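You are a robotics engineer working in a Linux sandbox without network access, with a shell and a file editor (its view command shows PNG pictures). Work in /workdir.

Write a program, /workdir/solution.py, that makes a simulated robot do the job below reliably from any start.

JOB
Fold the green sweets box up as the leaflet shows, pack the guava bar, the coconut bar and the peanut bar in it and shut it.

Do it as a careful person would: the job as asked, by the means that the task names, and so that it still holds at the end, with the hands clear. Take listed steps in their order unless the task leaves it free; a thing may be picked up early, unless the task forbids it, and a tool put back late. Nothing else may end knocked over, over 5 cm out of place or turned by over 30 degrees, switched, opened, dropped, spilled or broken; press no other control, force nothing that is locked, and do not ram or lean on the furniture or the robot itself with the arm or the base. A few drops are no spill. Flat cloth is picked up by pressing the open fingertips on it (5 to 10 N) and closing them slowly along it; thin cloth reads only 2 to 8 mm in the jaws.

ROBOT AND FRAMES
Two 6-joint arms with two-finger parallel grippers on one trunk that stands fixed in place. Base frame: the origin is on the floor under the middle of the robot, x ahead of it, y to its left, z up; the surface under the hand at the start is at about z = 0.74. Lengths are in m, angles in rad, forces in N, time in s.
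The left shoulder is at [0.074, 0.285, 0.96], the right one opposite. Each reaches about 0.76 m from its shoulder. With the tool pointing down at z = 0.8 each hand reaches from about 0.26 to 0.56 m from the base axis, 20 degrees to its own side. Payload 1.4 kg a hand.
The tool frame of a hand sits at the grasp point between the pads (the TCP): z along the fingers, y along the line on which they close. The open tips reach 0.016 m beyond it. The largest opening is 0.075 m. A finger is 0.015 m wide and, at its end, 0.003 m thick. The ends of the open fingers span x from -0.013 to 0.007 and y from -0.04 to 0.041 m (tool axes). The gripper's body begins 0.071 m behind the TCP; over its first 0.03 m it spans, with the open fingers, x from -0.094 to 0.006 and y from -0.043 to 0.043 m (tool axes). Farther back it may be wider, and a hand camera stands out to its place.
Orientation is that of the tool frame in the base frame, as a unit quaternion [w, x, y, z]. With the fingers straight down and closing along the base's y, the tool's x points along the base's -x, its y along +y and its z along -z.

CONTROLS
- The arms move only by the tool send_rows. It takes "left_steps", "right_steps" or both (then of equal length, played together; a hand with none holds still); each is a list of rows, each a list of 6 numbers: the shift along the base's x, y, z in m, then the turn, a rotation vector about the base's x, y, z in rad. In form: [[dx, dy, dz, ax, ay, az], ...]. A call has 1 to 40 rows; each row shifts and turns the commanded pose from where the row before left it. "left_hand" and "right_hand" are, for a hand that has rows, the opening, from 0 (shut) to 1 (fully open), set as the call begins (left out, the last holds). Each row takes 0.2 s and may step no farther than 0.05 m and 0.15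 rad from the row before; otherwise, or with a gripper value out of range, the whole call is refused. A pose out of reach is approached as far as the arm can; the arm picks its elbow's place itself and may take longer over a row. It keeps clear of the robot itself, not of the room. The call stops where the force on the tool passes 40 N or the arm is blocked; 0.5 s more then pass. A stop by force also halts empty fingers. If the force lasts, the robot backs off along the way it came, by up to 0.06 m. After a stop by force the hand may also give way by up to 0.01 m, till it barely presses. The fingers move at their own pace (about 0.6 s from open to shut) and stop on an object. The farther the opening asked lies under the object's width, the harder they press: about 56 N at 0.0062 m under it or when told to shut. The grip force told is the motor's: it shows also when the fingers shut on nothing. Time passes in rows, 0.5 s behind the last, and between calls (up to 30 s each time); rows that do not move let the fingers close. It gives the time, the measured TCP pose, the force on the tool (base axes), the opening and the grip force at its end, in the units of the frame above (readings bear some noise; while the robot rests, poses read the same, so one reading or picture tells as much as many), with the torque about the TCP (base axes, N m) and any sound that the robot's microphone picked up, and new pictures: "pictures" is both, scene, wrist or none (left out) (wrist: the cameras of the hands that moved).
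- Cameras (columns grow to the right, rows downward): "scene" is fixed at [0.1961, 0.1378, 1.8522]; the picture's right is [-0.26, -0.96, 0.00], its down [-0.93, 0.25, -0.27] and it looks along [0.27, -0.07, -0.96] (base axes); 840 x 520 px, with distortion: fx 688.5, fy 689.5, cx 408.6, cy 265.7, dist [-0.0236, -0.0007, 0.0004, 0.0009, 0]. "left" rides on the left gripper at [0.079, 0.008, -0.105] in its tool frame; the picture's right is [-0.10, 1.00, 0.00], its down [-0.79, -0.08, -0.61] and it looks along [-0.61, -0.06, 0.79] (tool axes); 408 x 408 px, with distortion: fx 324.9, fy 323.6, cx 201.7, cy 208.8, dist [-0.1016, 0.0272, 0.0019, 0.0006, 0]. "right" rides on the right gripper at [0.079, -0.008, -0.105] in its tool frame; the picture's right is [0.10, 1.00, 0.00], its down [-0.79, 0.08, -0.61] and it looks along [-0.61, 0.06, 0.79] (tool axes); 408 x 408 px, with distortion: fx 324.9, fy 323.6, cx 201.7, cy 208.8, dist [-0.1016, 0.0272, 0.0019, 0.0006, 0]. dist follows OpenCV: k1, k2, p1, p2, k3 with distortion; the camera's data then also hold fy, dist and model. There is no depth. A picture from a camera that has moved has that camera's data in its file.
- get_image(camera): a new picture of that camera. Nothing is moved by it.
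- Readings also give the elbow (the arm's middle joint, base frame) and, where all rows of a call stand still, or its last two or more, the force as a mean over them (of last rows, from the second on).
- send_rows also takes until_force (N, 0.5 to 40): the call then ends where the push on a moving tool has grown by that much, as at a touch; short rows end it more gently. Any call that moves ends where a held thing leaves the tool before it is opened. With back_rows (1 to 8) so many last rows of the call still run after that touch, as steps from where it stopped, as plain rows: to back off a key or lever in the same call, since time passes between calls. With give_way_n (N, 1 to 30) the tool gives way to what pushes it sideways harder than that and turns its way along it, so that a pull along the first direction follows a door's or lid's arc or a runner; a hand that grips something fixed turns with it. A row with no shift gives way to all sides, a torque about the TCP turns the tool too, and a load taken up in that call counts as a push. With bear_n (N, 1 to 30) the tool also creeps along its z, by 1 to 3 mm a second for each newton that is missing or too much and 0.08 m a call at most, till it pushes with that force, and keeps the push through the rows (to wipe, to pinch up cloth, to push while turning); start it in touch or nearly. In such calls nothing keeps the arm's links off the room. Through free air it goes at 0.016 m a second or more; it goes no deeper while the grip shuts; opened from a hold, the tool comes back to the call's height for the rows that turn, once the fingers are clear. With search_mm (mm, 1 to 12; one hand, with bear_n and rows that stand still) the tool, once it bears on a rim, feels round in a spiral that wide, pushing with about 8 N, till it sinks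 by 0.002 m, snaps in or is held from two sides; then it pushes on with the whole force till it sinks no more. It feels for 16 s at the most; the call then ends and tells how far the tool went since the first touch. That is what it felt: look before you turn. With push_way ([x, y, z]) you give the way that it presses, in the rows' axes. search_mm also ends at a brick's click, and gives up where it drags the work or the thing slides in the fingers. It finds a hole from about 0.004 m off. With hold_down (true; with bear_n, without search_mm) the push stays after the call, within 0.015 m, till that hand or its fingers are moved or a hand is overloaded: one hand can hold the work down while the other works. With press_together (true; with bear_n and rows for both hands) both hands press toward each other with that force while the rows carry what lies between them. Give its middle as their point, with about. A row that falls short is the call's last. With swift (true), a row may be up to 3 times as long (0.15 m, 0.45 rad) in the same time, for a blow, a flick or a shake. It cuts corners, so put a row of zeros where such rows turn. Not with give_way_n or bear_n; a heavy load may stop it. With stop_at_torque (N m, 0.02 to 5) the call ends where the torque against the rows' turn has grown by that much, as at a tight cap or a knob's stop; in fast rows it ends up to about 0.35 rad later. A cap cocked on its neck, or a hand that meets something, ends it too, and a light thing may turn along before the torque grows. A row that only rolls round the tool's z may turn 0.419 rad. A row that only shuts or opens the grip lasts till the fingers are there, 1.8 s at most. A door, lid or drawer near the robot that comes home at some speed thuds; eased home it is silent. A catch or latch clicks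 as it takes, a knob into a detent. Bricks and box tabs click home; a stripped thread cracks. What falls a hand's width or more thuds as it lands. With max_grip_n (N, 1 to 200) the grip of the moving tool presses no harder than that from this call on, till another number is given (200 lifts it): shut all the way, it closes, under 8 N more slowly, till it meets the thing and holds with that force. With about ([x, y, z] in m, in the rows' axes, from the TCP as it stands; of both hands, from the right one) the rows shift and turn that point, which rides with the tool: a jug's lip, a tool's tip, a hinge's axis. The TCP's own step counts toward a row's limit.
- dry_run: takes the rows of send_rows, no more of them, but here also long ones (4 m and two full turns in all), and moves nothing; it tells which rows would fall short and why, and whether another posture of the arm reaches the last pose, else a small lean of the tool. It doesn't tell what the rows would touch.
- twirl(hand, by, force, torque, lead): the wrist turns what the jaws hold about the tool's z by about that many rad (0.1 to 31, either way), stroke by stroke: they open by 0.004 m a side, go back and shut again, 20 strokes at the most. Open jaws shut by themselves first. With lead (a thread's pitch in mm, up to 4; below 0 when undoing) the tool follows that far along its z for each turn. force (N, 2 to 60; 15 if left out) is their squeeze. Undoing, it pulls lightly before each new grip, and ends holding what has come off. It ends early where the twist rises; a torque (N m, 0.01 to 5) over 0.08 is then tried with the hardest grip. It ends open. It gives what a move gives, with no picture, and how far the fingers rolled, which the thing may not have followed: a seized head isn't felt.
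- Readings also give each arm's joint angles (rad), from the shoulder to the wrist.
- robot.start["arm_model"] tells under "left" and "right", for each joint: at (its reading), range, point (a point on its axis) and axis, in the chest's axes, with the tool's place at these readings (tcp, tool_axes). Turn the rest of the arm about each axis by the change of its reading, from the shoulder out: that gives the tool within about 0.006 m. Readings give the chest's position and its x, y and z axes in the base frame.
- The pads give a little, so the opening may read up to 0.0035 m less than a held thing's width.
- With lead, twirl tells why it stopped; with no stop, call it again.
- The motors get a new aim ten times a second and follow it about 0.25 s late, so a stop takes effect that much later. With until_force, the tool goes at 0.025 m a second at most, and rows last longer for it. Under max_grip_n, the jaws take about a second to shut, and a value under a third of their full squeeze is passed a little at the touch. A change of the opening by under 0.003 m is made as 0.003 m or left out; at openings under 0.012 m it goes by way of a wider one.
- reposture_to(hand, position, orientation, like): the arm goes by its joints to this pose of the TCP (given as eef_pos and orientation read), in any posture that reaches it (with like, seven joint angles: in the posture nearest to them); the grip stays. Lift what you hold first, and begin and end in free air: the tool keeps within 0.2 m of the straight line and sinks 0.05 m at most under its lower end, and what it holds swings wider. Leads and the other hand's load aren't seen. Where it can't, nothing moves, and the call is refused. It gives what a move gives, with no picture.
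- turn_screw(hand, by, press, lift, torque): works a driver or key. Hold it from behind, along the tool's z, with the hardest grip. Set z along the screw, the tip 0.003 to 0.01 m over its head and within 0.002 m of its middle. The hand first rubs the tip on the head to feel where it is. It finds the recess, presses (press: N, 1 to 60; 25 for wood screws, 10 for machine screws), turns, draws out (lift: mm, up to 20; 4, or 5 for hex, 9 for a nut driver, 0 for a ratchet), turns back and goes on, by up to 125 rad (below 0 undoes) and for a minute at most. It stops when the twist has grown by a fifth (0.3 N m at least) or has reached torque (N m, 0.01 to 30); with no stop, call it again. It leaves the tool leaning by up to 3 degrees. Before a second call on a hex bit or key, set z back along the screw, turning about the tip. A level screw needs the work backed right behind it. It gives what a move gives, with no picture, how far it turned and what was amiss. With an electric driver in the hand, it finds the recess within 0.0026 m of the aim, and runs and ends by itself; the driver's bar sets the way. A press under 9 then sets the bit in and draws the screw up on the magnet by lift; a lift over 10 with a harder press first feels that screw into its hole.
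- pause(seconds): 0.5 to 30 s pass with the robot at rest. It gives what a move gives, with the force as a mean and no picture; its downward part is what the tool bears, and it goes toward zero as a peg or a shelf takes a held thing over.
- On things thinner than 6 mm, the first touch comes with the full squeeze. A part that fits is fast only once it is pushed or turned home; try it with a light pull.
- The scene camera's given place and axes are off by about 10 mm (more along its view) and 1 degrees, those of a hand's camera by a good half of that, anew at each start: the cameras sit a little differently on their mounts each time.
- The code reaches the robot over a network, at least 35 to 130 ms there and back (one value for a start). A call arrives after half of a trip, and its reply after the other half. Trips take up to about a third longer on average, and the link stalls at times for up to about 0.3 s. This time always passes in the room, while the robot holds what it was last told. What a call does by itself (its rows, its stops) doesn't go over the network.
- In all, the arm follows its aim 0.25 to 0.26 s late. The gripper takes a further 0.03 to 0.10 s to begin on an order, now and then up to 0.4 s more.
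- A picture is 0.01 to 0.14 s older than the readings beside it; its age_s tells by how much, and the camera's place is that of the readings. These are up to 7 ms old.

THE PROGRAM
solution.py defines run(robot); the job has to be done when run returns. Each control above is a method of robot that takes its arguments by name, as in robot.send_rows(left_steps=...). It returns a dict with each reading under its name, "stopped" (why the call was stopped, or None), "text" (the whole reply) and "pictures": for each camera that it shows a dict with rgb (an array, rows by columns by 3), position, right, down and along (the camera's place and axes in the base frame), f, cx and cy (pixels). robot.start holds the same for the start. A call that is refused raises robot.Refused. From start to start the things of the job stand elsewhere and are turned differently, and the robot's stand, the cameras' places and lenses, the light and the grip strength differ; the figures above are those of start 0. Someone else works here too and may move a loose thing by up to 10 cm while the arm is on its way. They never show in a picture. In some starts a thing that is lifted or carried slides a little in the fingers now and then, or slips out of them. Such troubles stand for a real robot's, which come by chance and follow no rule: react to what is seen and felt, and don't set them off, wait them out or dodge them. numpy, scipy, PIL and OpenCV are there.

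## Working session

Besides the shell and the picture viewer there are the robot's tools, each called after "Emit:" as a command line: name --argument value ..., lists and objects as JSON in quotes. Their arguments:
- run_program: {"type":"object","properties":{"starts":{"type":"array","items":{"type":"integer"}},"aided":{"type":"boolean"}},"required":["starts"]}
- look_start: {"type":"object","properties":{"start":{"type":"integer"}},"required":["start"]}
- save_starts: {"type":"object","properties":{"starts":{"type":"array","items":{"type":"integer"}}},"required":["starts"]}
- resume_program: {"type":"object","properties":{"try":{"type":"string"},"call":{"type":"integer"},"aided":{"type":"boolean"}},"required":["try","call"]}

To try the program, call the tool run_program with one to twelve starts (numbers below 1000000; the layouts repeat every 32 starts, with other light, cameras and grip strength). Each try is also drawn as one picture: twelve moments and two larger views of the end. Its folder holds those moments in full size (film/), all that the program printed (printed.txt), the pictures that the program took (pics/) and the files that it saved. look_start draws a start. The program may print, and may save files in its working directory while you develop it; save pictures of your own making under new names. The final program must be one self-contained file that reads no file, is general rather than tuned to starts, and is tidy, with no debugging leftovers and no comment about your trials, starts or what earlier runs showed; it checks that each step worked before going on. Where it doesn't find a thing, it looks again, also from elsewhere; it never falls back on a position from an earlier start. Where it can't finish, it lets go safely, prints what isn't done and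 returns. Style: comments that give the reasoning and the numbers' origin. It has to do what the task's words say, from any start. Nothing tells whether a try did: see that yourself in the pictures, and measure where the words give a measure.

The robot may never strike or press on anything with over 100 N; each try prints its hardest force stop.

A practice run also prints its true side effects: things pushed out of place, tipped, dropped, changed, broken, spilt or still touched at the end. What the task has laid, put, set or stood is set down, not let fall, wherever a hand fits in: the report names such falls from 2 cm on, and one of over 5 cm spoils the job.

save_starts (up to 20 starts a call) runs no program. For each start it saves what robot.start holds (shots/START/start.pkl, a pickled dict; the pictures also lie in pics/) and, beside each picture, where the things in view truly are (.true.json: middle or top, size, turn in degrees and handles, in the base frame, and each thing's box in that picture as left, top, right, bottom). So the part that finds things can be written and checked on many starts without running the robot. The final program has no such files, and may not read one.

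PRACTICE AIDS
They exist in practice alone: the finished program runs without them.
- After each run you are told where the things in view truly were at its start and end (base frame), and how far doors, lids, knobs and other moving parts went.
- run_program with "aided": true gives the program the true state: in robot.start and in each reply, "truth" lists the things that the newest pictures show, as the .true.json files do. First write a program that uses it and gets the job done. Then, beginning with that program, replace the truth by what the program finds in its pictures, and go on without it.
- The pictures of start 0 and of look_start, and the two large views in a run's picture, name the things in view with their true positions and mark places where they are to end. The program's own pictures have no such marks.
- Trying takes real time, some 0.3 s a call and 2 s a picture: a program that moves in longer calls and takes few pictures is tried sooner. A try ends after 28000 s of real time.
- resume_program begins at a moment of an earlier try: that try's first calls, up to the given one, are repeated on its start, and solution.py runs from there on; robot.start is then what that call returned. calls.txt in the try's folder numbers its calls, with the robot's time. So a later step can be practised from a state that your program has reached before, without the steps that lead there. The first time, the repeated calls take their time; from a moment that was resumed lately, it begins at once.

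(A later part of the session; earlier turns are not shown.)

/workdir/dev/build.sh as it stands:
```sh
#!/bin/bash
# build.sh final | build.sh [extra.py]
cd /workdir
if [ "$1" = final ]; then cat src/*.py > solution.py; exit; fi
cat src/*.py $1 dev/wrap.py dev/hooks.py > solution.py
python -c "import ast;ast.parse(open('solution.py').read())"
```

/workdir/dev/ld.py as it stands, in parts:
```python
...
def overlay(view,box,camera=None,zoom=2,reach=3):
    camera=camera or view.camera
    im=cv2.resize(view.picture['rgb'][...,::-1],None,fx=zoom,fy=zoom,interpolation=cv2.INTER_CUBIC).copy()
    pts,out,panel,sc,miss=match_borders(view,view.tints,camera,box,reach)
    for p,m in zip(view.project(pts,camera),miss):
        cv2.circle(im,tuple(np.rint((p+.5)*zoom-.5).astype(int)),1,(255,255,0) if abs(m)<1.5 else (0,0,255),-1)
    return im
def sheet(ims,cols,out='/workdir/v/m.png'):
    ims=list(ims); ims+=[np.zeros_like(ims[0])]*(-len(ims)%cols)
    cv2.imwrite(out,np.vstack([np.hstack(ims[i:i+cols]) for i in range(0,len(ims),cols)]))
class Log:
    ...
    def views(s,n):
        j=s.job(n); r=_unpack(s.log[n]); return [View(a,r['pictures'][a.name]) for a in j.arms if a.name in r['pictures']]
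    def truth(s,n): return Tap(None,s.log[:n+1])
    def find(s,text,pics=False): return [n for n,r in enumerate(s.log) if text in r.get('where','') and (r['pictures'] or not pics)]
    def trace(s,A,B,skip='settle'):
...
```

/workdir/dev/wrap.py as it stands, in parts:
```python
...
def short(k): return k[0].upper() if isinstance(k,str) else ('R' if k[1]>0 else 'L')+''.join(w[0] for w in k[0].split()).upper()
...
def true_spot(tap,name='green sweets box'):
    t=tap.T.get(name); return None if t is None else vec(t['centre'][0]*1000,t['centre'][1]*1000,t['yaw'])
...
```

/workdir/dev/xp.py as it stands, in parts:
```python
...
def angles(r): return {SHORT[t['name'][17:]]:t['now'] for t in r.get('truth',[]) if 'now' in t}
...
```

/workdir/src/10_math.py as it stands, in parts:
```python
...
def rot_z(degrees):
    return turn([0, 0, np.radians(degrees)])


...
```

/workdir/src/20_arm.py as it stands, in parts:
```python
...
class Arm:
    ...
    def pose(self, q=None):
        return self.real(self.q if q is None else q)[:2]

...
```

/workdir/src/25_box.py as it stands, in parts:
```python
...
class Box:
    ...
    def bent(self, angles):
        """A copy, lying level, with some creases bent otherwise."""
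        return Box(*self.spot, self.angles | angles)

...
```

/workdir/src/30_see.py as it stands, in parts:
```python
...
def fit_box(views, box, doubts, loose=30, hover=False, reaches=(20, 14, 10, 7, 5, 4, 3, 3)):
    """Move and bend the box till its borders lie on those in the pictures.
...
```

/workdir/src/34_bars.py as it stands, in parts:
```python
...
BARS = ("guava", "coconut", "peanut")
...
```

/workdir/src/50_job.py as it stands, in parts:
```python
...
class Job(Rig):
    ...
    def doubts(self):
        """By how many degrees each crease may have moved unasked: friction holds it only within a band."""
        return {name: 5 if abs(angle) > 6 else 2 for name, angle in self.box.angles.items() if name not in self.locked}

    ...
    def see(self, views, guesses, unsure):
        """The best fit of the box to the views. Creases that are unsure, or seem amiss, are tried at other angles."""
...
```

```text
truly, parts that move: green sweets box right inner wall turns from 90 (shut) to 0 (open) degrees: 0 at the start, 0 to 108.3 on the way, 60.7 at the end; green sweets box right wall top turns from 90 (shut) to 0 (open) degrees: 0 at the start, -0.1 to 99.2 on the way, 52.5 at the end; green sweets box right outer wall turns from 90 (shut) to 0 (open) degrees: -0 at the start, -0.1 to 90.5 on the way, 50.9 at the end; green sweets box right back ear turns from 90 (shut) to 0 (open) degrees: 0 at the start, -12.5 to 161.9 on the way, 86.6 at the end; green sweets box right front ear turns from 90 (shut) to 0 (open) degrees: -0 at the start, -30.6 to 172 on the way, 89.3 at the end; green sweets box right lid wing turns from 90 (shut) to 0 (open) degrees: 0 at the start, -1.2 to 0.2 on the way, -1.2 at the end; green sweets box back wall turns from 90 (shut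) to 0 (open) degrees: -0 at the start, -0.1 to 142.2 on the way, 76.1 at the end; green sweets box front wall turns from 90 (shut) to 0 (open) degrees: 0 at the start, 0 to 149.1 on the way, 87.8 at the end
Trouble on the way to fold a side wall: a hand was stopped on its way.
Trouble on the way to see the box: the box is not to be seen.
Trouble on the way to see the box: the box is not to be seen.
Trouble on the way to see the box: the box is not to be seen.
Stopped: it did not work to see the box. Not done: fold the side walls; pack the bars; shut the box.

start 211: the program ran to its end; ended at 1133 s after 516 calls; force stops 0; side effects: none; picture: runs/083_start211/film.png
truly, at the start (base frame, m): green sweets box middle [0.377, 0.029, 0.741], turned -168.0 degrees; guava bar middle [0.243, 0.183, 0.748], turned 176.0 degrees; green sweets box inside top [0.378, 0.025, 0.743], turned -168.0 degrees; coconut bar middle [0.35, -0.376, 0.748], turned 84.0 degrees; peanut bar middle [0.383, 0.284, 0.748], turned 40.0 degrees; green sweets box right back ear middle [0.292, -0.077, 0.741], turned to 0.0 degrees (shut 90.0, open 0.0); green sweets box back wall middle [0.395, -0.057, 0.741], turned to -0.0 degrees (shut 90.0, open 0.0); green sweets box right lid wing middle [0.319, -0.161, 0.741], turned to 0.0 degrees (shut 90.0, open 0.0); green sweets box right outer wall middle [0.264, 0.006, 0.741], turned to -0.0 degrees (shut 90.0, open 0.0); green sweets box lid middle [0.413, -0.141, 0.741], turned to -0.0 degrees (shut 90.0, open 0.0); green sweets box right wall top middle [0.23, -0.001, 0.741], turned to 0.0 degrees (shut 90.0, open 0.0); green sweets box right inner wall middle [0.197, -0.008, 0.741], turned to 0.0 degrees (shut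 90.0, open 0.0); green sweets box tuck flap middle [0.429, -0.222, 0.741], turned to -0.0 degrees (shut 90.0, open 0.0); green sweets box left back ear middle [0.497, -0.034, 0.741], turned to 0.0 degrees (shut 90.0, open 0.0); green sweets box right front ear middle [0.256, 0.093, 0.741], turned to -0.0 degrees (shut 90.0, open 0.0); green sweets box left lid wing middle [0.506, -0.122, 0.741], turned to 0.0 degrees (shut 90.0, open 0.0)
truly, at the end (base frame, m): green sweets box middle [0.394, -0.013, 0.741], turned -90.0 degrees; green sweets box right wall top middle [0.394, -0.093, 0.805], turned to 80.7 degrees (shut 90.0, open 0.0); green sweets box left wall top middle [0.395, 0.067, 0.805], turned to 80.5 degrees (shut 90.0, open 0.0); green sweets box left outer wall middle [0.395, 0.07, 0.773], turned to 89.6 degrees (shut 90.0, open 0.0); green sweets box right outer wall middle [0.394, -0.097, 0.773], turned to 89.6 degrees (shut 90.0, open 0.0); green sweets box left lid wing middle [0.396, 0.059, 0.779], turned to 89.6 degrees (shut 90.0, open 0.0); green sweets box right lid wing middle [0.395, -0.085, 0.779], turned to 90.0 degrees (shut 90.0, open 0.0); green sweets box left inner wall middle [0.395, 0.063, 0.775], turned to 98.8 degrees (shut 90.0, open 0.0); green sweets box right inner wall middle [0.394, -0.09, 0.775], turned to 98.6 degrees (shut 90.0, open 0.0); green sweets box lid middle [0.395, -0.013, 0.802], turned to 91.3 degrees (shut 90.0, open 0.0); green sweets box front wall middle [0.338, -0.013, 0.773], turned to 89.3 degrees (shut 90.0, open 0.0); green sweets box tuck flap middle [0.341, -0.013, 0.772], turned to 88.3 degrees (shut 90.0, open 0.0); green sweets box back wall middle [0.45, -0.014, 0.773], turned to 91.1 degrees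 (shut 90.0, open 0.0)
truly, parts that move: green sweets box right back ear turns from 90 (shut) to 0 (open) degrees: 0 at the start, -20.5 to 160 on the way, 89.5 at the end; green sweets box back wall turns from 90 (shut) to 0 (open) degrees: -0 at the start, -0.2 to 145.4 on the way, 91.1 at the end; green sweets box right lid wing turns from 90 (shut) to 0 (open) degrees: 0 at the start, -1.5 to 168.6 on the way, 90 at the end; green sweets box right outer wall turns from 90 (shut) to 0 (open) degrees: -0 at the start, -0.1 to 90.4 on the way, 89.6 at the end; green sweets box lid turns from 90 (shut) to 0 (open) degrees: -0 at the start, -13 to 91.3 on the way, 91.3 at the end; green sweets box right wall top turns from 90 (shut) to 0 (open) degrees: 0 at the start, 0 to 99.1 on the way, 80.7 at the end; green sweets box right inner wall turns from 90 (shut) to 0 (open) degrees: 0 at the start, 0 to 109.9 on the way, 98.6 at the end; green sweets box tuck flap turns from 90 (shut) to 0 (open) degrees: -0 at the start, -0 to 135.9 on the way, 88.3 at the end
The box is folded, packed and shut.
```

View /workdir/runs/083_start202/film.png

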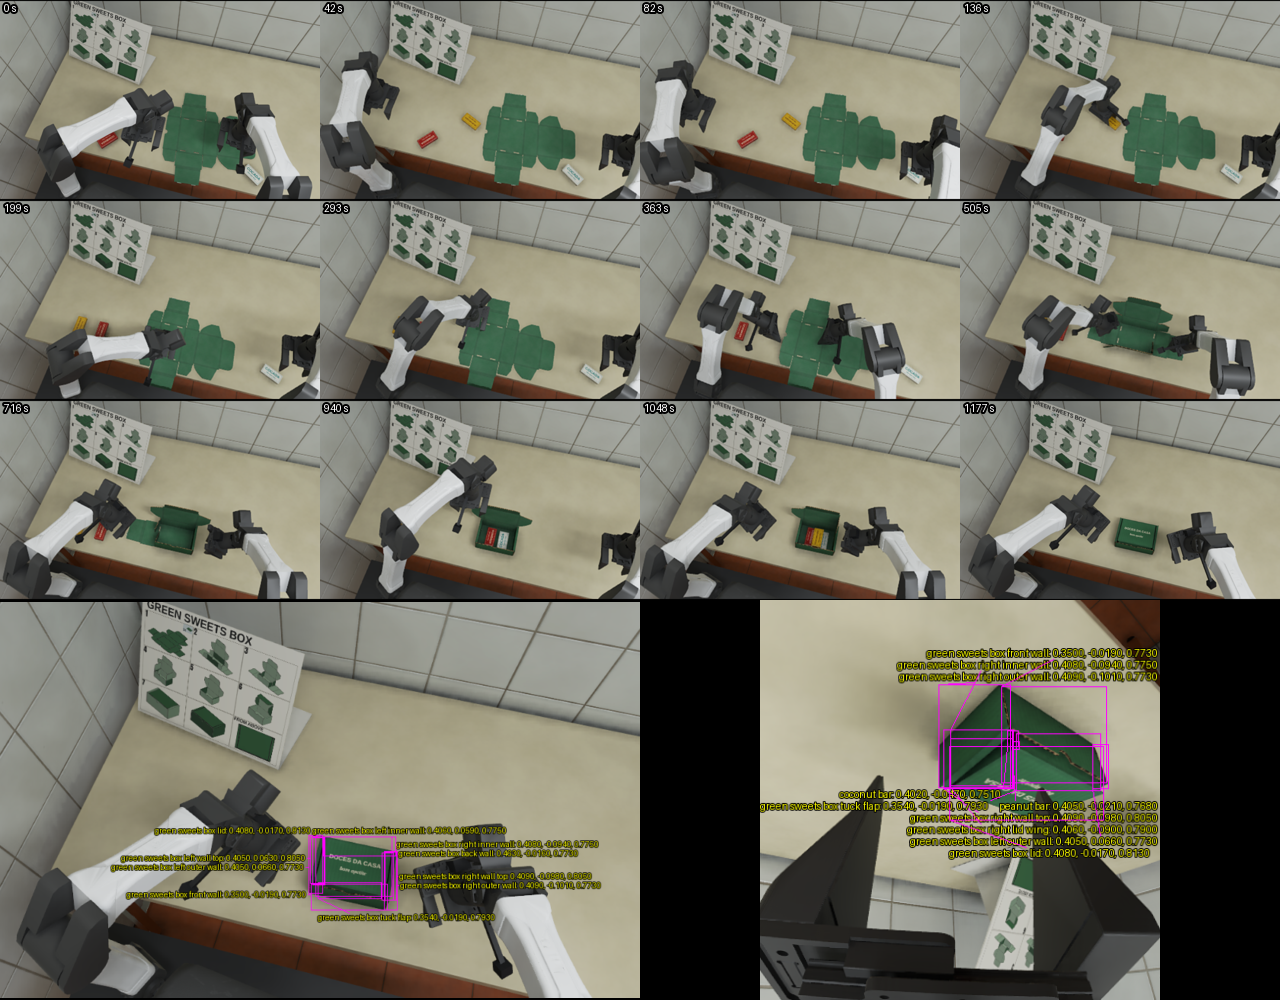

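View /workdir/runs/083_start210/film.png

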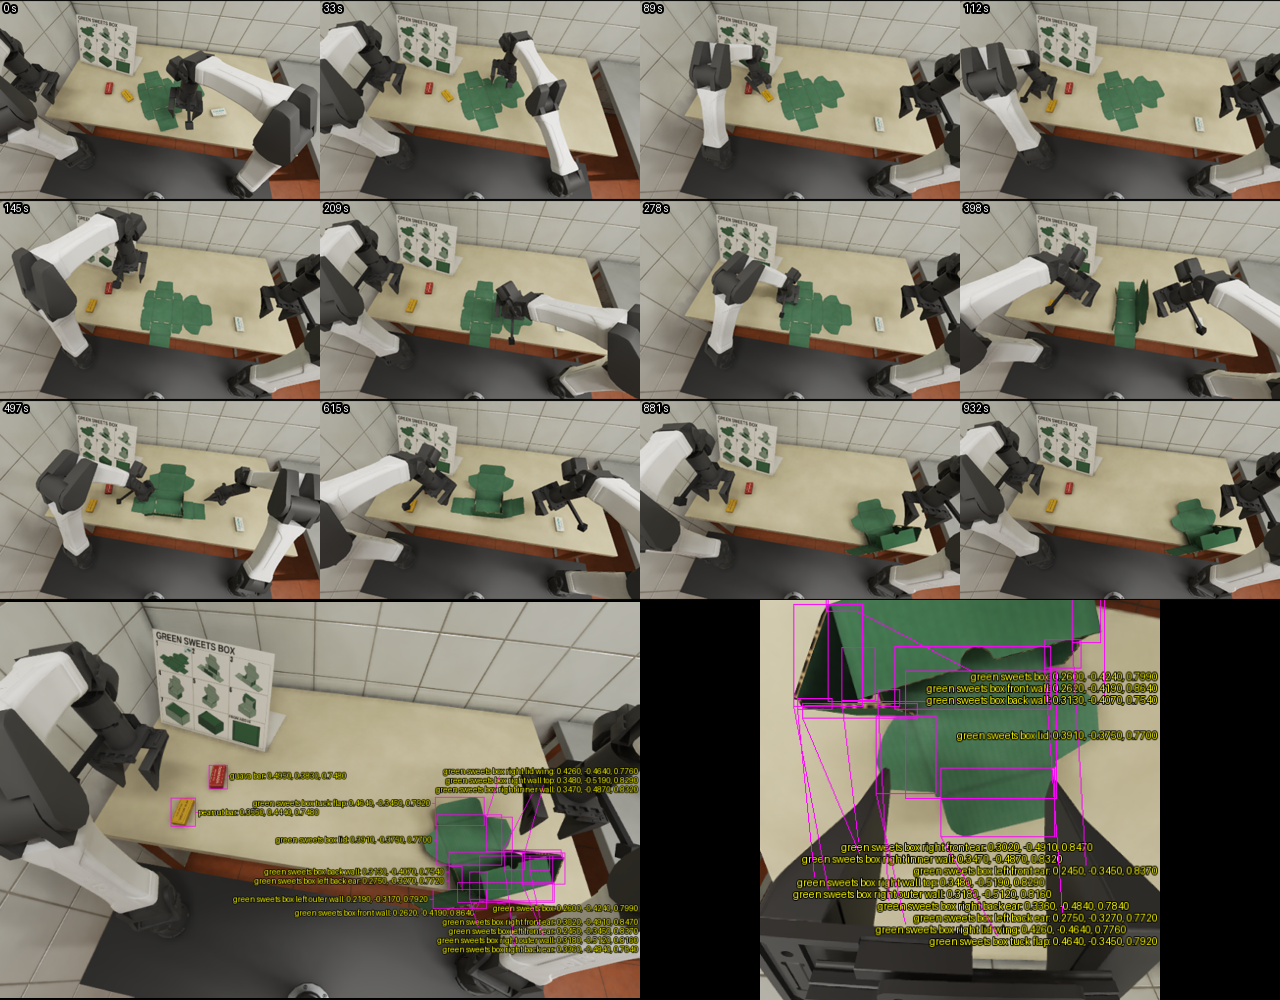

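```bash
cd /workdir; cp solution.py bak/final_083.py; sed -n '/^def raise_side/,$p' src/70_fold.py
```

```text
def raise_side(job, side):
    """Bend a flat side up so that it stays off the table. One hand tips the box to let a fingertip under it."""
    worker, holder = hands_at(job, side)
    job.working = {("outer", side): 35, ("top", side): 4, ("inner", side): 3} | ({} if job.locked else {"front": 88})
    held, low = holder.pinch_front(28), hand(90, 48, -10)
    worker.go(pose((255, -22, 110), low), pose((255, -22, 60), low), pose((240, -22, 20), low), opening=0)
    worker.settle()
    holder.go(shifted(held, z=30), step=10)
    worker.go(pose((232, -22, 7), low), pose((198, -22, 6), low), step=7)
    holder.go(held, shifted(held, force=-12 * UP), step=8, wait=1)
    worker.go(on_inner(12, 4, 4, (48, -10)), on_inner(25, 8, 8, (48, -12)), step=8)
    rising = [on_inner(40, 10, 8, (48, -15)), on_inner(56, 10, 8, (42, -20)), on_inner(76, 10, 8, (35, -20))]
    worker.go(*rising, step=14, wait=3)
    worker.go(*map(shifted, rising[1::-1]), pose((215, -8, 50), low), pose((255, -22, 110), low), step=20)
    holder.let_go()


def pinch_back_ear(holder):
    """Take the back ear, swung 18 degrees outward to pass the front ear, and set the back wall upright by it."""
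    def on_ear(back):
        angles = {"back": back, ("back ear", RIGHT): 72}
        place = on_panel(("back ear", RIGHT), 79.8 + 38, 56.6 + 29, angles, -CARD / 2)[0]
        return pose(place, rot_x(back - 90) @ rot_z(18) @ hand(90, 0, -43))

    holder.pinch(on_ear(holder.job.box.angles["back"]), 45)
    holder.go(on_ear(90), step=5)
    holder.job.box = holder.job.box.bent({"back": 90, ("back ear", holder.side): 72})


def roll_over(worker):
    """Bend a raised side upright, over the ears and down inside, till it hangs between the open fingers."""
    outer, top, inner = (worker.job.box.angles[name, worker.side] for name in ("outer", "top", "inner"))

    def on_outer(angle, lean, off=2):
        place, axes = on_panel(("outer", RIGHT), 83.2 + 45, -8, {("outer", RIGHT): angle}, off)[0], hand(90, lean, -25)
        return pose(place - axes[:, 1] * np.sign(axes[0, 1]) * 29, axes)

    if top + inner < 60:
        low = hand(90, 48, -10)
        worker.approach(pose((255, -8, 110), low), pose((225, -8, 40), low), opening=0)
        worker.go(on_inner(12, 4, 4, (48, -10)), on_inner(25, 8, 8, (48, -12)), on_inner(40, 10, 8, (48, -15)),
                  on_inner(56, 10, 8, (42, -20)), step=14)
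        # The fingers open: the outer one backs the outer wall while the inner one bends the rest over and down.
        worker.go(on_inner(60, 10, 8, (42, -20), 58), opening=58, step=12)
        worker.go(on_inner(78, 10, 8, (35, -25), 58), on_inner(90, 12, 8, (28, -30), 58, force=2),
                  on_inner(90, 38, 10, (18, -33), 58, force=3.5), step=12)
    else:
        # A side that has been rolled before is curled already, and only has to be set upright.
        first = max(25, outer - 25)
        outside = on_outer(first, 45, 12)
        worker.approach(shifted(outside, x=40, z=80), shifted(outside, x=20), opening=58)
        worker.go(on_outer(first, 45), on_outer(75, 40), on_outer(90, 25), step=10)
    worker.go(on_inner(90, 62, 14, (8, -30), 58, 38, 3.5), on_inner(90, 66, 36, (4, -28), 58, 41, 3), step=9)
    worker.go(on_inner(90, 70, 55, (2, -28), 50, 45, 3), opening=50, step=8)
    worker.go(on_inner(90, 78, 64, (0, -28), 42, 50, 2), opening=42, step=8)


def fold_side(job, side):
    """Roll a raised side over the ears, squeeze it double, and draw its two tabs into the floor's slots."""
    worker, holder = hands_at(job, side)
    job.working = {("outer", side): 55, ("top", side): 55, ("inner", side): 65}     # as it springs open if not fast
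    if job.locked:
        holder.pinch_front(28)
    else:
        job.working |= {"back": 90, "front": 90, ("back ear", -side): 72}
        pinch_back_ear(holder)
    holder.press(12)
    roll_over(worker)

    def astride(x, z, force=0):
        return pose((x, -3, z), hand(90, 0, -28), -force * UP)

    worker.go(astride(72, 10), opening=36, step=6)
    for height, grip in ((12, 8), (28, 12), (28, 6), (28, 15)):
        worker.go(astride(79, height), opening=0, max_grip_n=200, wait=4)
        if not 2 * CARD < worker.arm.width < 5 * CARD:
            raise Trouble("the side wall did not fold double")
        holder.press(0)
        # With a light grip the fingers slide down the wall, and friction takes its inner half along.
        worker.go(opening=0, max_grip_n=grip, wait=2)
        for force in (10, 15, 20, 25):
            if job.clicks < 2 and worker.arm.pose()[0][2] > 8:
                worker.go(astride(79, height, force), ramp=5, wait=1)
        worker.go(astride(79, height), ramp=8)
        if job.clicks >= 2:
            break
        worker.go(astride(79, 28), opening=15, max_grip_n=200, step=8)
    if not job.clicks:
        raise Trouble("the side wall's tabs did not click")
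    job.lock(side)
    worker.go(opening=35, max_grip_n=200, wait=2)
    worker.go(shifted(astride(80, 90), y=-39), step=15)
    holder.let_go(24)


def fold_wing(job, side):
    """Swing a wing of the standing lid inward, and squeeze it against the lid to set its crease."""
    worker, holder = hands_at(job, side)
    job.working = {("wing", side): 88, "lid": 0}

    def on_wing(angle, out, lid, body, force=0, off=3):
        """The front finger on the wing; the other stays behind the lid, and backs it."""
        angles = {"back": 90, "lid": lid, ("wing", RIGHT): angle}
        place, inward = on_panel(("wing", RIGHT), 72.1 + out, 171.4, angles, off)
        return pose(place + rot_z(body) @ vec(0, 29, 0), rot_z(body) @ hand(0, 50), inward * force)

    def astride(opening, inward=40):
        place = on_panel("lid", 72.1 - inward, 171.4, {"back": 90, "lid": -2}, 2)[0]
        return pose(place - (0, opening / 2, 0), hand(0, 50))

    holder.pinch_front(10)
    holder.press(12)
    outside = on_wing(0, 70, -4, 8, off=18)
    aside = pose((175, 0, 130), outside[1])
    worker.approach(aside, pose((165, outside[0][1] - 10, 110), outside[1]), opening=58, step=25)
    worker.go(on_wing(0, 44, -4, 8, off=14), step=25)
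    worker.settle()
    worker.go(on_wing(0, 44, -2, 10), on_wing(20, 44, 10, 12, 1.5), on_wing(45, 40, 11, 10, 2),
              on_wing(70, 37, 6, 3, 2.5), on_wing(90, 35, 0, 0, 2.5), on_wing(110, 35, -3, 0, 2.5),
              on_wing(125, 36, -4, 0, 2.5), step=10)
    for opening, wait in ((30, 1), (13, 4), (28, 1)):
        worker.go(astride(opening), opening=opening, step=10, wait=wait)
    worker.go(astride(28, 10), astride(28, -20), step=8)
    worker.go(shifted(aside, -5, 50), aside)
    holder.let_go()


def bend_tuck(job):
    """Take the tuck flap by its end and turn it about its crease. A mere push would bend the lid instead."""
    worker, now = Hand(job, job.right), job.box.angles
    job.working = {"lid": 0, "tuck": 50}

    def on_tuck(lid, tuck, most, force=0):
        place = on_panel("tuck", 0, 229.1 + 32, {"back": 90, "lid": lid, "tuck": tuck}, -CARD / 2)[0]
        return pose(place, rot_x(min(lid + tuck, most)) @ hand(180, 30), -force * UP)

    # Fingers that come in level would bring the wrist too near the robot's body.
    worker.pinch(on_tuck(now["lid"], now["tuck"], 65), 55)
    keys = np.linspace((now["lid"], now["tuck"]), (0, 98), 6)[1:]
    worker.go(*(on_tuck(lid, tuck, 92, 2.5) for lid, tuck in keys), step=8, wait=5)
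    worker.go(on_tuck(0, 60, 92), step=8)
    worker.let_go(45)


def shut_lid(job):
    """Hold the tuck flap far bent between the fingers while the lid swings over, and press the lid home."""
    (worker, backstop), first = hands_at(job, RIGHT), job.box.angles["lid"]
    job.working = {"lid": 90, "tuck": 88}

    def fingers(place, finger, opening, pitch, force):
        """The front (-1) or the rear (1) fingertip at this place, with the fingers pitched backward."""
        return pose(place - rot_x(pitch) @ vec(0, finger * opening / 2, 0), rot_x(pitch) @ hand(180, 22), force)

    def on_tuck(lid, tuck, opening, out=34, force=3, off=1):
        """A lid that has been down before leans from the first, and so do the way and the push."""
        lean = max(0, first) * np.interp(tuck, (90, 128), (1, 0.2 if lid < 30 else 0))
        place = on_panel("tuck", 0, 229.1 + out, {"back": 90, "lid": lid + lean, "tuck": tuck}, off)[0]
        pitch = np.interp(lid, (0, 10, 26, 67), (10, 3, 3, 38))
        return fingers(place, -1, opening, pitch, rot_x(lean) @ UP * -force)

    def on_lid(lid, opening, pitch, force=2):
        place, inward = on_panel("lid", 0, 193, {"back": 90, "lid": lid}, 1)
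        return fingers(place, 1, opening, pitch, inward * force)

    # The light box would slide away from the push on the flap, so the other hand stands behind it.
    behind, aside = pose((10, 68, 40), hand(90, 58)), pose((160, 70, 110), hand(90, 40, -10))
    job.travel(backstop.arm, backstop.placed(aside), opening=0)
    backstop.approach(shifted(behind, 100, 10, 25))
    backstop.go(shifted(behind, y=9), behind, step=12)
    backstop.settle()
    origin, stop, backward = job.box.place, backstop.arm.pose()[0], job.box.axes[:, 1]

    def bend(*poses, **options):
        """The backstop is soft too, and the box follows it. A leaning lid also takes up the 4 mm between them."""
        worker.insist(*poses, step=8, **options)
        job.box.place = origin + backward * (max(0, (backstop.arm.pose()[0] - stop) @ backward) + 4 * (first > 20))

    if first < 72:
        start = min(0, first), min(job.box.angles["tuck"], 45)
        over = shifted(on_tuck(*start, 60, 40, off=10), z=20)
        job.travel(worker.arm, worker.placed(shifted(over, x=100, z=25)), opening=60)
        worker.approach(over, step=25)
        # The push aims at the lid's crease, so that the lid bears it like a strut and only the flap gives way.
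        worker.go(on_tuck(*start, 60, 40, 0), on_tuck(3, 75, 60, 38), step=8)
        bend(on_tuck(5, 90, 60, 38), on_tuck(8, 108, 60, 36))
        bend(on_tuck(14, 118, 42), opening=42)
        # 110 degrees take the flap's edge past the front wall; the rest allows for fingers that sit too high.
        bend(on_tuck(24, 128, 31), opening=31)
        if worker.arm.grip < 0.8:       # the bent flap pushes back with about 3 N
            raise Trouble("the tuck flap is not between the fingers")
        # The fingers may open only when the flap's edge is down behind the front wall.
        worker.insist(*(on_tuck(lid, 128, 31) for lid in (36, 44, 52, 60, 68)), step=7)
        worker.go(on_lid(70, 50, 22, 4), opening=50, step=6, ramp=8)
    else:
        job.travel(worker.arm, worker.placed(on_lid(55, 60, 8, 0)), opening=60)
    worker.go(on_lid(78, 60, 8), on_lid(90, 60, 0), on_lid(90, 60, 0, 8), opening=60, step=6)
    worker.go(*(on_lid(lid, 60, 0, 0) for lid in (90, 84, 70)), step=4)
    worker.go(pose((40, -60, 140), hand(180, 22)))
    backstop.go(shifted(behind, y=9), shifted(behind, 100, 10, 25), aside, step=20)
```

```bash
cd /workdir; dev/build.sh; grep -n -i "stop" runs/083_start210/calls.txt | cut -c1-400 | head; sed -n '262,275p' runs/083_start210/calls.txt | cut -c1-260; tail -4 runs/083_start202/calls.txt | cut -c1-260; ls runs/083_start202/pics | tail -4
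```

```text
262 674.7 s send_rows
263 675.5 s send_rows
264 678.5 s send_rows
265 709.2 s send_rows
266 711.6 s send_rows
267 714.1 s send_rows
268 715.8 s send_rows
269 718.3 s send_rows
270 749.1 s send_rows
271 750.4 s send_rows
272 753.2 s send_rows
273 754.0 s send_rows
274 754.8 s send_rows
275 756.0 s send_rows
521 1170.0 s send_rows
522 1171.0 s send_rows
523 1173.9 s send_rows
524 1177.4 s send_rows
577_left.json
577_left.png
577_right.json
577_right.png
```

Emit:
run_program --starts '[202,210]' --aided true

```text
start 202: the program ran to its end; ended at 1228 s after 549 calls; force stops 0; side effects: none; picture: runs/084_start202/film.png
truly, at the start (base frame, m): green sweets box middle [0.439, -0.082, 0.741], turned -175.0 degrees; guava bar middle [0.326, 0.276, 0.748], turned 139.0 degrees; green sweets box inside top [0.439, -0.086, 0.743], turned -175.0 degrees; coconut bar middle [0.326, -0.363, 0.748], turned -125.0 degrees; peanut bar middle [0.458, 0.11, 0.748], turned 64.0 degrees; green sweets box right back ear middle [0.341, -0.177, 0.741], turned to 0.0 degrees (shut 90.0, open 0.0); green sweets box right lid wing middle [0.358, -0.264, 0.741], turned to 0.0 degrees (shut 90.0, open 0.0); green sweets box right outer wall middle [0.324, -0.092, 0.741], turned to -0.0 degrees (shut 90.0, open 0.0); green sweets box back wall middle [0.446, -0.17, 0.741], turned to -0.0 degrees (shut 90.0, open 0.0); green sweets box right wall top middle [0.29, -0.095, 0.741], turned to -0.0 degrees (shut 90.0, open 0.0); green sweets box lid middle [0.453, -0.256, 0.741], turned to -0.0 degrees (shut 90.0, open 0.0); green sweets box right inner wall middle [0.255, -0.098, 0.741], turned to -0.0 degrees (shut 90.0, open 0.0); green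 sweets box tuck flap middle [0.46, -0.339, 0.741], turned to -0.0 degrees (shut 90.0, open 0.0); green sweets box right front ear middle [0.327, -0.005, 0.741], turned to -0.0 degrees (shut 90.0, open 0.0); green sweets box left lid wing middle [0.548, -0.249, 0.741], turned to 0.0 degrees (shut 90.0, open 0.0); green sweets box left back ear middle [0.551, -0.16, 0.741], turned to 0.0 degrees (shut 90.0, open 0.0)
truly, at the end (base frame, m): green sweets box middle [0.414, -0.014, 0.741], turned -84.0 degrees; green sweets box left wall top middle [0.406, 0.066, 0.805], turned to 80.6 degrees (shut 90.0, open 0.0); green sweets box right wall top middle [0.423, -0.094, 0.805], turned to 80.9 degrees (shut 90.0, open 0.0); green sweets box left outer wall middle [0.406, 0.069, 0.773], turned to 89.6 degrees (shut 90.0, open 0.0); green sweets box left lid wing middle [0.408, 0.058, 0.779], turned to 89.1 degrees (shut 90.0, open 0.0); green sweets box left inner wall middle [0.406, 0.062, 0.775], turned to 98.6 degrees (shut 90.0, open 0.0); green sweets box right outer wall middle [0.423, -0.097, 0.773], turned to 89.6 degrees (shut 90.0, open 0.0); green sweets box right lid wing middle [0.423, -0.086, 0.779], turned to 89.1 degrees (shut 90.0, open 0.0); green sweets box right inner wall middle [0.423, -0.09, 0.775], turned to 98.4 degrees (shut 90.0, open 0.0); green sweets box lid middle [0.415, -0.014, 0.802], turned to 91.2 degrees (shut 90.0, open 0.0); green sweets box front wall middle [0.358, -0.02, 0.773], turned to 89.2 degrees (shut 90.0, open 0.0); green sweets box tuck flap middle [0.361, -0.02, 0.772], turned to 88.4 degrees (shut 90.0, open 0.0); green sweets box back wall middle [0.47, -0.008, 0.773], turned to 91.2 degrees (shut 90.0, open 0.0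)
truly, parts that move: green sweets box right back ear turns from 90 (shut) to 0 (open) degrees: 0 at the start, -18 to 157 on the way, 89.5 at the end; green sweets box right lid wing turns from 90 (shut) to 0 (open) degrees: 0 at the start, -1.5 to 165.2 on the way, 89.1 at the end; green sweets box right outer wall turns from 90 (shut) to 0 (open) degrees: -0 at the start, -8 to 90.4 on the way, 89.6 at the end; green sweets box back wall turns from 90 (shut) to 0 (open) degrees: -0 at the start, -0.2 to 144.5 on the way, 91.2 at the end; green sweets box right wall top turns from 90 (shut) to 0 (open) degrees: -0 at the start, -0.1 to 98.5 on the way, 80.9 at the end; green sweets box lid turns from 90 (shut) to 0 (open) degrees: -0 at the start, -11.3 to 91.2 on the way, 91.2 at the end; green sweets box right inner wall turns from 90 (shut) to 0 (open) degrees: -0 at the start, -0 to 109.9 on the way, 98.4 at the end; green sweets box tuck flap turns from 90 (shut) to 0 (open) degrees: -0 at the start, -0 to 139.3 on the way, 88.4 at the end
troubles 1 | The box is folded, packed and shut.

start 210: the program ran to its end; ended at 1148 s after 516 calls; force stops 0; side effects: none; picture: runs/084_start210/film.png
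truly, at the start (base frame, m): green sweets box middle [0.484, 0.058, 0.741], turned -156.0 degrees; guava bar middle [0.495, 0.383, 0.748], turned -170.0 degrees; green sweets box inside top [0.486, 0.054, 0.743], turned -156.0 degrees; coconut bar middle [0.433, -0.299, 0.748], turned -72.0 degrees; peanut bar middle [0.459, 0.253, 0.748], turned -132.0 degrees; green sweets box right inner wall middle [0.316, -0.018, 0.741], turned to 0.0 degrees (shut 90.0, open 0.0); green sweets box right wall top middle [0.348, -0.004, 0.741], turned to 0.0 degrees (shut 90.0, open 0.0); green sweets box right outer wall middle [0.379, 0.01, 0.741], turned to -0.0 degrees (shut 90.0, open 0.0); green sweets box right back ear middle [0.424, -0.065, 0.741], turned to 0.0 degrees (shut 90.0, open 0.0); green sweets box right front ear middle [0.353, 0.093, 0.741], turned to -0.0 degrees (shut 90.0, open 0.0); green sweets box right lid wing middle [0.469, -0.141, 0.741], turned to 0.0 degrees (shut 90.0, open 0.0); green sweets box back wall middle [0.52, -0.023, 0.741], turned to -0.0 degrees (shut 90.0, open 0.0); green sweets box front wall middle [0.448, 0.137, 0.741], turned to 0.0 degrees (shut 90.0, open 0.0); green sweets box lid middle [0.556, -0.101, 0.741], turned to -0.0 degrees (shut 90.0, open 0.0); green sweets box tuck flap middle [0.59, -0.177, 0.741], turned to -0.0 degrees (shut 90.0, open 0.0); green sweets box left back ear middle [0.615, 0.022, 0.741], turned to 0.0 degrees (shut 90.0, open 0.0)
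truly, at the end (base frame, m): guava bar middle [0.409, 0.026, 0.751], turned 179.0 degrees; coconut bar middle [0.395, -0.025, 0.751], turned -1.0 degrees; green sweets box right wall top middle [0.405, -0.083, 0.805], turned to 81.0 degrees (shut 90.0, open 0.0); green sweets box left wall top middle [0.409, 0.078, 0.805], turned to 82.4 degrees (shut 90.0, open 0.0); green sweets box right lid wing middle [0.403, -0.075, 0.788], turned to 88.9 degrees (shut 90.0, open 0.0); green sweets box right outer wall middle [0.405, -0.086, 0.773], turned to 89.6 degrees (shut 90.0, open 0.0); green sweets box left lid wing middle [0.406, 0.07, 0.788], turned to 89.0 degrees (shut 90.0, open 0.0); green sweets box right inner wall middle [0.405, -0.079, 0.775], turned to 98.3 degrees (shut 90.0, open 0.0); green sweets box left outer wall middle [0.409, 0.081, 0.773], turned to 89.6 degrees (shut 90.0, open 0.0); green sweets box left inner wall middle [0.409, 0.074, 0.774], turned to 96.9 degrees (shut 90.0, open 0.0); green sweets box lid middle [0.408, -0.002, 0.811], turned to 82.0 degrees (shut 90.0, open 0.0); green sweets box tuck flap middle [0.353, -0.001, 0.79], turned to 96.7 degrees (shut 90.0, open 0.0); green sweets box front wall middle [0.35, -0.001, 0.773], turned to 89.4 degrees (shut 90.0, open 0.0); green sweets box back wall middle [0.463, -0.004, 0.773], turned to 91.0 degrees (shut 90.0, open 0.0)
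truly, parts that move: green sweets box right inner wall turns from 90 (shut) to 0 (open) degrees: 0 at the start, 0 to 110.1 on the way, 98.3 at the end; green sweets box right wall top turns from 90 (shut) to 0 (open) degrees: 0 at the start, 0 to 99.2 on the way, 81 at the end; green sweets box right outer wall turns from 90 (shut) to 0 (open) degrees: -0 at the start, -0.1 to 90.4 on the way, 89.6 at the end; green sweets box right back ear turns from 90 (shut) to 0 (open) degrees: 0 at the start, -14 to 160.6 on the way, 89.5 at the end; green sweets box right front ear turns from 90 (shut) to 0 (open) degrees: -0 at the start, -46.3 to 172 on the way, 89.5 at the end; green sweets box right lid wing turns from 90 (shut) to 0 (open) degrees: 0 at the start, -1.5 to 166.3 on the way, 88.9 at the end; green sweets box back wall turns from 90 (shut) to 0 (open) degrees: -0 at the start, -0.2 to 142.9 on the way, 91 at the end; green sweets box front wall turns from 90 (shut) to 0 (open) degrees: 0 at the start, 0 to 153.1 on the way, 89.4 at the end
troubles 0 | The box is folded, packed and shut.
```

```bash
cd /workdir; tail -8 runs/084_start210/full.txt | cut -c1-200; timeout 300 dev/x <<'E'
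L=Log('084_start210'); ns=L.find('shut_lid'); L.trace(ns[0]+8,len(L.log))
T=L.truth(len(L.log)-1); b=true_spot(T)
for k in BARS:
    t=T.T[k+' bar']; s=true_spot(T,k+' bar'); print(k,((s-b)*(1,1,0))@rot_z(b[2]),t['centre'][2],t['tilt'])
n=len(L.log)-1; j=L.job(n); vs=L.views(n); j2=L.job(n,True); print(j2.box.angles['lid'],j2.box.angles['tuck'],j2.box.spot,b)
fit=j.see(vs,(j.box.bent(j.working),j.box),j.working); print(fit.seen,fit.missing,fit.score,{short(k):round(v) for k,v in fit.box.angles.items()},fit.box.place,fit.box.axes[2])
ft=fit_box(vs,j.box.bent({'lid':82,'tuck':97}),j.doubts()|{'lid':1,'tuck':1}); print(ft.seen,ft.missing,ft.score,{short(k):round(v) for k,v in ft.box.angles.items()},ft.box.place)
sheet([overlay(v,f.box)[100:650,100:716] for f in (fit,ft) for v in vs],2)
E
```

```text
[96/13 -2,0,-0] (444/72) pack coconut b 383 t899 402,-14,-94 d-6,-13,-2
[129/22 -2,0,0] (451/63) pack peanut ba 407 t954 402,-13,-94 d-6,-12,-2
(451/59) fold wing in 442 t1016 402,-13,-94 d-6,-11,-2 RW87
(470/61) fold wing in 469 t1065 401,-17,-94 d-5,-13,-2 LW89
shut lid 483 t1094 403,-12,-93 d-5,-11,-2 T43
(455/59) shut lid 516 t1148 403,-16,-93 d-4,-14,-2 L82 T83!97 RW78!89 LW78!89
The box is folded, packed and shut.
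calls 516 t 1147.5
492 shut_lid:37 R -0,67,239 g -0,66,236 F 2,-2,-0 w60 box 408,-1,-91,0,0  
493 shut_lid:37 R -1,67,238 g 0,66,236 F 1,-1,0 w60  
494 settle:11 R -0,67,238 g 0,66,236 F -1,1,1 w60  
495 shut_lid:39 R -0,38,187 g 0,43,188 F -3,4,4 w60 L10 T72  
496 insist:2 R 1,31,164 g -0,37,161 F 2,-2,5 w60 L15 T101  
497 insist:9 R 2,32,161 g -0,37,161 F 0,0,7 w60 T105  
498 insist:9 R 2,33,160 g -0,37,161 F 2,-3,5 w60 T108  
499 insist:9 R 2,35,161 g -0,37,161 F 4,-3,4 w60 T111  
500 insist:9 R 1,38,161 g -0,37,161 F 0,1,6 w60 L12 T115  
501 insist:2 R -1,17,149 g 0,24,151 F -3,3,3 w42 T119  
502 insist:9 R 1,19,150 g 0,24,151 F -2,1,2 w42  
503 insist:9 R 1,22,152 g 0,24,151 F -1,2,2 w42 L9  
504 insist:2 R -0,15,146 g 0,9,136 F -0,2,4 w31 L13 T131 box 405,-1,-92,0,0  
505 insist:9 R -0,9,140 g 0,9,136 F -1,-0,3 w31 L17  
506 insist:9 R 0,8,138 g 0,9,136 F -2,2,6 w31  
507 insist:2 R 1,-30,79 g 0,-26,82 F -0,0,4 w32 L73 box 407,-1,-91,0,0  
508 insist:9 R 2,-29,79 g 0,-26,82 F 0,-1,2 w32  
509 insist:9 R 2,-29,80 g 0,-26,82 F 1,-1,2 w31  
510 insist:9 R 1,-28,81 g 0,-26,82 F 1,-2,2 w31  
511 shut_lid:48 R 3,-42,73 g -0,-35,82 F 1,0,1 w51 L79 T99  
512 shut_lid:51 R 2,-44,75 g -0,-47,67 F 3,-3,11 w60 L82 T96  
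513 shut_lid:52 R 0,-41,91 g -0,-42,92 F -1,1,-1 w60  
514 shut_lid:53 R 41,-58,140 g 40,-60,140 F -1,-0,-0 w60  
515 shut_lid:54 L -159,72,114 g -160,70,110 F 0,5,-1 w0  
516 look:10 L -175,-96,196 g -172,-97,190 F -0,2,1 w75 R 180,-81,192 g 181,-82,190 F 0,2,-0 w75  
guava [-28.    1.5   0. ] 0.751 0
coconut [ 23.2 -11.6   0. ] 0.751 0
peanut [ 0. -1.  0.] 0.768 0
90 82.510871586572 [402.8 -15.5 -93.5] [407.  -2. -91.]
455 59 180 {'F': 90, 'B': 90, 'L': 98, 'T': 83, 'RFE': 90, 'RBE': 90, 'RW': 78, 'RO': 90, 'RT': 90, 'RI': 90, 'LFE': 90, 'LBE': 90, 'LW': 78, 'LO': 90, 'LT': 90, 'LI': 90} [402.8 -15.5  -3.2] [0. 0. 1.]
415 48 189 {'F': 90, 'B': 90, 'L': 82, 'T': 97, 'RFE': 90, 'RBE': 90, 'RW': 85, 'RO': 90, 'RT': 90, 'RI': 90, 'LFE': 90, 'LBE': 90, 'LW': 87, 'LO': 90, 'LT': 90, 'LI': 90} [402.8 -15.1  -3.1]
```

View /workdir/v/m.png

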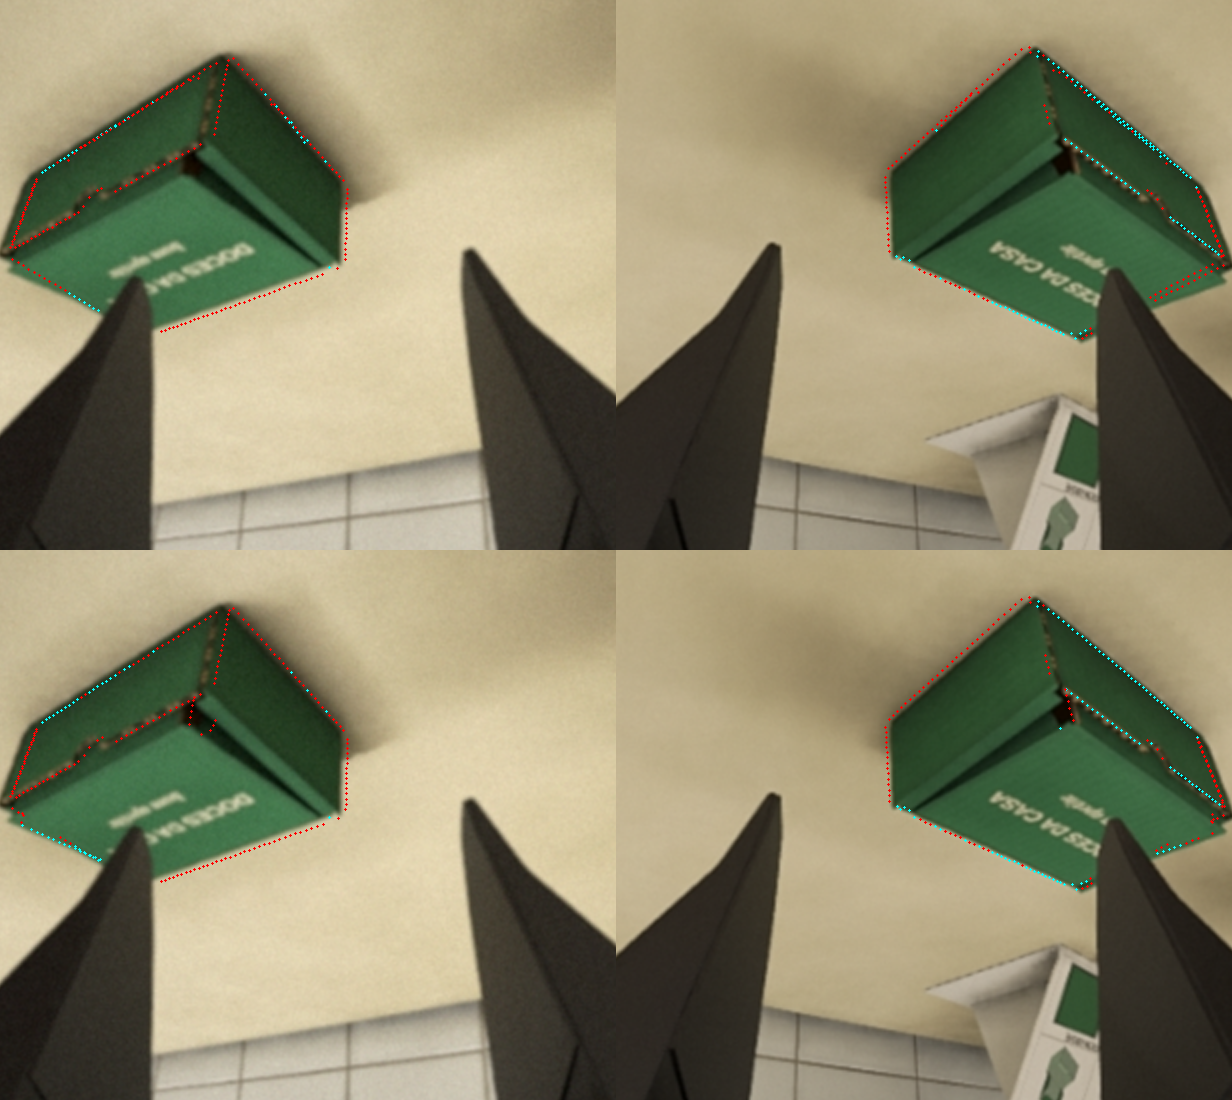

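```bash
cd /workdir; timeout 400 dev/x <<'E'
for d in sorted(glob.glob('runs/08[0124]*/log.pkl')):
    L=Log(d.split('/')[1]); ns=[n for n,r in enumerate(L.log) if re.match(r'shut_lid:(5[0-2]|4[5-9])',r.get('where',''))]
    if not ns: continue
    row=[]
    for n in ns[-3:]:
        j=L.job(n); T=L.truth(n); a=j.right; row.append('%s z%.0f L%.1f %s'%(L.log[n]['where'].split()[0][9:],a.pose()[0][2]-a.pose(a.goal)[0][2],T.A['lid'],(L.log[n].get('heard') or '')[:12]))
    T=L.truth(len(L.log)-1); T0=L.truth(L.find('fold_wing')[0]) if L.find('fold_wing') else T; b=true_spot(T0)
    ys=[(((true_spot(T0,k+' bar')-b)*(1,1,0))@rot_z(b[2]))[1] for k in BARS]
    print(d[5:-8],' | '.join(row),'end L%.1f T%.1f W%.0f,%.0f'%(T.A['lid'],T.A['tuck'],T.A['wing',1],T.A['wing',-1]),'y',np.round(ys))
E
ls runs/083_start202/pics | grep png | tail -12 | tr '\n' ' '; tail -42 runs/083_start202/calls.txt | awk '{printf "%s:%s ",$1,$2}'
```

```text
080_start104 48 z-5 L75.3  | 51 z-1 L91.3  | 52 z-1 L91.1  end L91.1 T88.5 W89,90 y [4. 1. 7.]
080_start107 48 z-3 L73.7  | 51 z0 L91.2  | 52 z4 L91.1  end L91.1 T88.5 W89,90 y [10.  6.  6.]
080_start109 48 z-7 L77.1  | 51 z-1 L91.3  | 52 z-0 L91.2  end L91.2 T88.3 W89,89 y [ 5.  3. 10.]
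080_start111 48 z-10 L78.5  | 51 z-2 L91.3  | 52 z-1 L91.3  end L91.3 T88.3 W90,89 y [10. -1. 10.]
080_start121 48 z-8 L78.3  | 51 z-1 L91.3  | 52 z2 L91.3  end L91.3 T88.3 W89,89 y [7. 8. 2.]
080_start122 48 z-6 L75.3  | 51 z-1 L91.2  | 52 z1 L91.2  end L91.2 T88.4 W89,89 y [ 5.  2. 12.]
080_start124 48 z-4 L70.9  | 51 z-0 L91.2  | 52 z2 L91.2  end L91.2 T88.4 W89,90 y [12.  4.  8.]
080_start125 48 z-5 L75.0  | 51 z-1 L91.3  | 52 z4 L91.3  end L91.3 T88.3 W89,90 y [ 4. -0.  4.]
080_start22 48 z-5 L74.7  | 51 z-1 L91.2  | 52 z4 L91.2  end L91.2 T88.4 W89,89 y [6. 4. 8.]
080_start72 48 z-7 L76.8  | 51 z-2 L91.3  | 52 z-1 L91.2  end L91.2 T88.4 W89,89 y [ 1. -0.  6.]
080_start97 48 z-1 L73.0  | 51 z-0 L91.2  | 52 z6 L91.2  end L91.2 T88.4 W89,89 y [ 1.  2. 10.]
081_start130 48 z-5 L75.6  | 51 z-1 L91.2  | 52 z3 L91.1  end L91.1 T88.5 W90,89 y [11. -3. 11.]
081_start131 48 z-7 L76.7  | 51 z-1 L91.3  | 52 z-1 L91.3  end L91.3 T88.3 W89,89 y [ 6. -3.  6.]
081_start132 48 z-11 L80.6  | 51 z-1 L91.3  | 52 z-1 L91.2  end L91.2 T88.4 W89,89 y [9. 6. 4.]
081_start133 48 z-6 L74.3  | 51 z-1 L91.2  | 52 z-3 L91.2  end L91.2 T88.4 W89,89 y [9. 5. 8.]
081_start134 48 z-10 L79.4  | 51 z-1 L91.3  | 52 z-2 L91.3  end L91.3 T88.3 W89,89 y [ 6.  4. 12.]
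081_start135 48 z-11 L79.0  | 51 z-1 L91.4  | 52 z-2 L90.5  end L90.5 T89.2 W89,90 y [9. 2. 9.]
081_start137 48 z-9 L77.7  | 51 z-1 L91.3  | 52 z-1 L91.3  end L91.3 T88.3 W89,90 y [2. 7. 9.]
081_start138 48 z-4 L71.8  | 51 z-0 L91.2  | 52 z2 L91.2  end L91.2 T88.4 W89,90 y [8. 1. 9.]
081_start140 48 z-4 L74.3  | 51 z0 L91.3  | 52 z4 L91.3  end L91.3 T88.3 W89,89 y [4. 4. 3.]
081_start142 48 z-3 L73.7  | 51 z0 L91.2  | 52 z7 L91.2  end L91.2 T88.4 W90,89 y [2. 0. 1.]
081_start144 48 z-10 L78.0  | 51 z-1 L91.3  | 52 z-1 L91.1  end L91.1 T88.5 W90,89 y [-5.  5.  3.]
082_start144 48 z-7 L75.4  | 51 z-1 L91.2  | 52 z1 L91.2  end L91.2 T88.4 W92,90 y [-3. -2. -0.]
082_start147 48 z-6 L75.8  | 51 z-0 L91.2  | 52 z-1 L91.2  end L91.2 T88.4 W89,90 y [1. 1. 1.]
082_start150 48 z-9 L77.2  | 51 z-2 L91.4  | 52 z-6 L90.2  end L90.2 T89.4 W89,89 y [ 1. -3.  2.]
082_start153 48 z-9 L78.0  | 51 z-1 L91.3  | 52 z-1 L90.0  end L90.0 T89.7 W89,89 y [-1.  1. -4.]
082_start157 48 z-9 L77.3  | 51 z-1 L91.2  | 52 z-2 L91.2  end L91.2 T88.4 W89,89 y [-4. -1.  0.]
082_start89 48 z-7 L76.2  | 51 z-1 L91.3  | 52 z-0 L91.2  end L91.2 T88.4 W89,91 y [-4. -2.  0.]
084_start202 48 z-5 L73.5  | 51 z-1 L91.2  | 52 z2 L91.2  end L91.2 T88.4 W89,89 y [-2. -4.  1.]
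084_start210 48 z-9 L78.6  | 51 z8 L82.5  | 52 z-1 L82.0  end L82.0 T96.7 W89,89 y [  2. -11.  -1.]
503_right.png 512_left.png 512_right.png 526_left.png 526_right.png 528_right.png 542_left.png 542_right.png 544_left.png 551_right.png 577_left.png 577_right.png 483:1106.5 484:1111.0 485:1112.6 486:1113.4 487:1115.0 488:1116.7 489:1117.7 490:1121.8 491:1129.5 492:1131.1 493:1132.1 494:1132.9 495:1133.7 496:1136.3 497:1137.2 498:1140.5 499:1142.3 500:1143.3 501:1145.6 502:1147.0 503:1147.8 504:1148.6 505:1149.5 506:1150.5 507:1151.3 508:1152.1 509:1152.9 510:1154.6 511:1155.4 512:1156.2 513:1157.0 514:1158.9 515:1161.1 516:1161.9 517:1162.9 518:1163.7 519:1165.1 520:1167.4 521:1170.0 522:1171.0 523:1173.9 524:1177.4 
```

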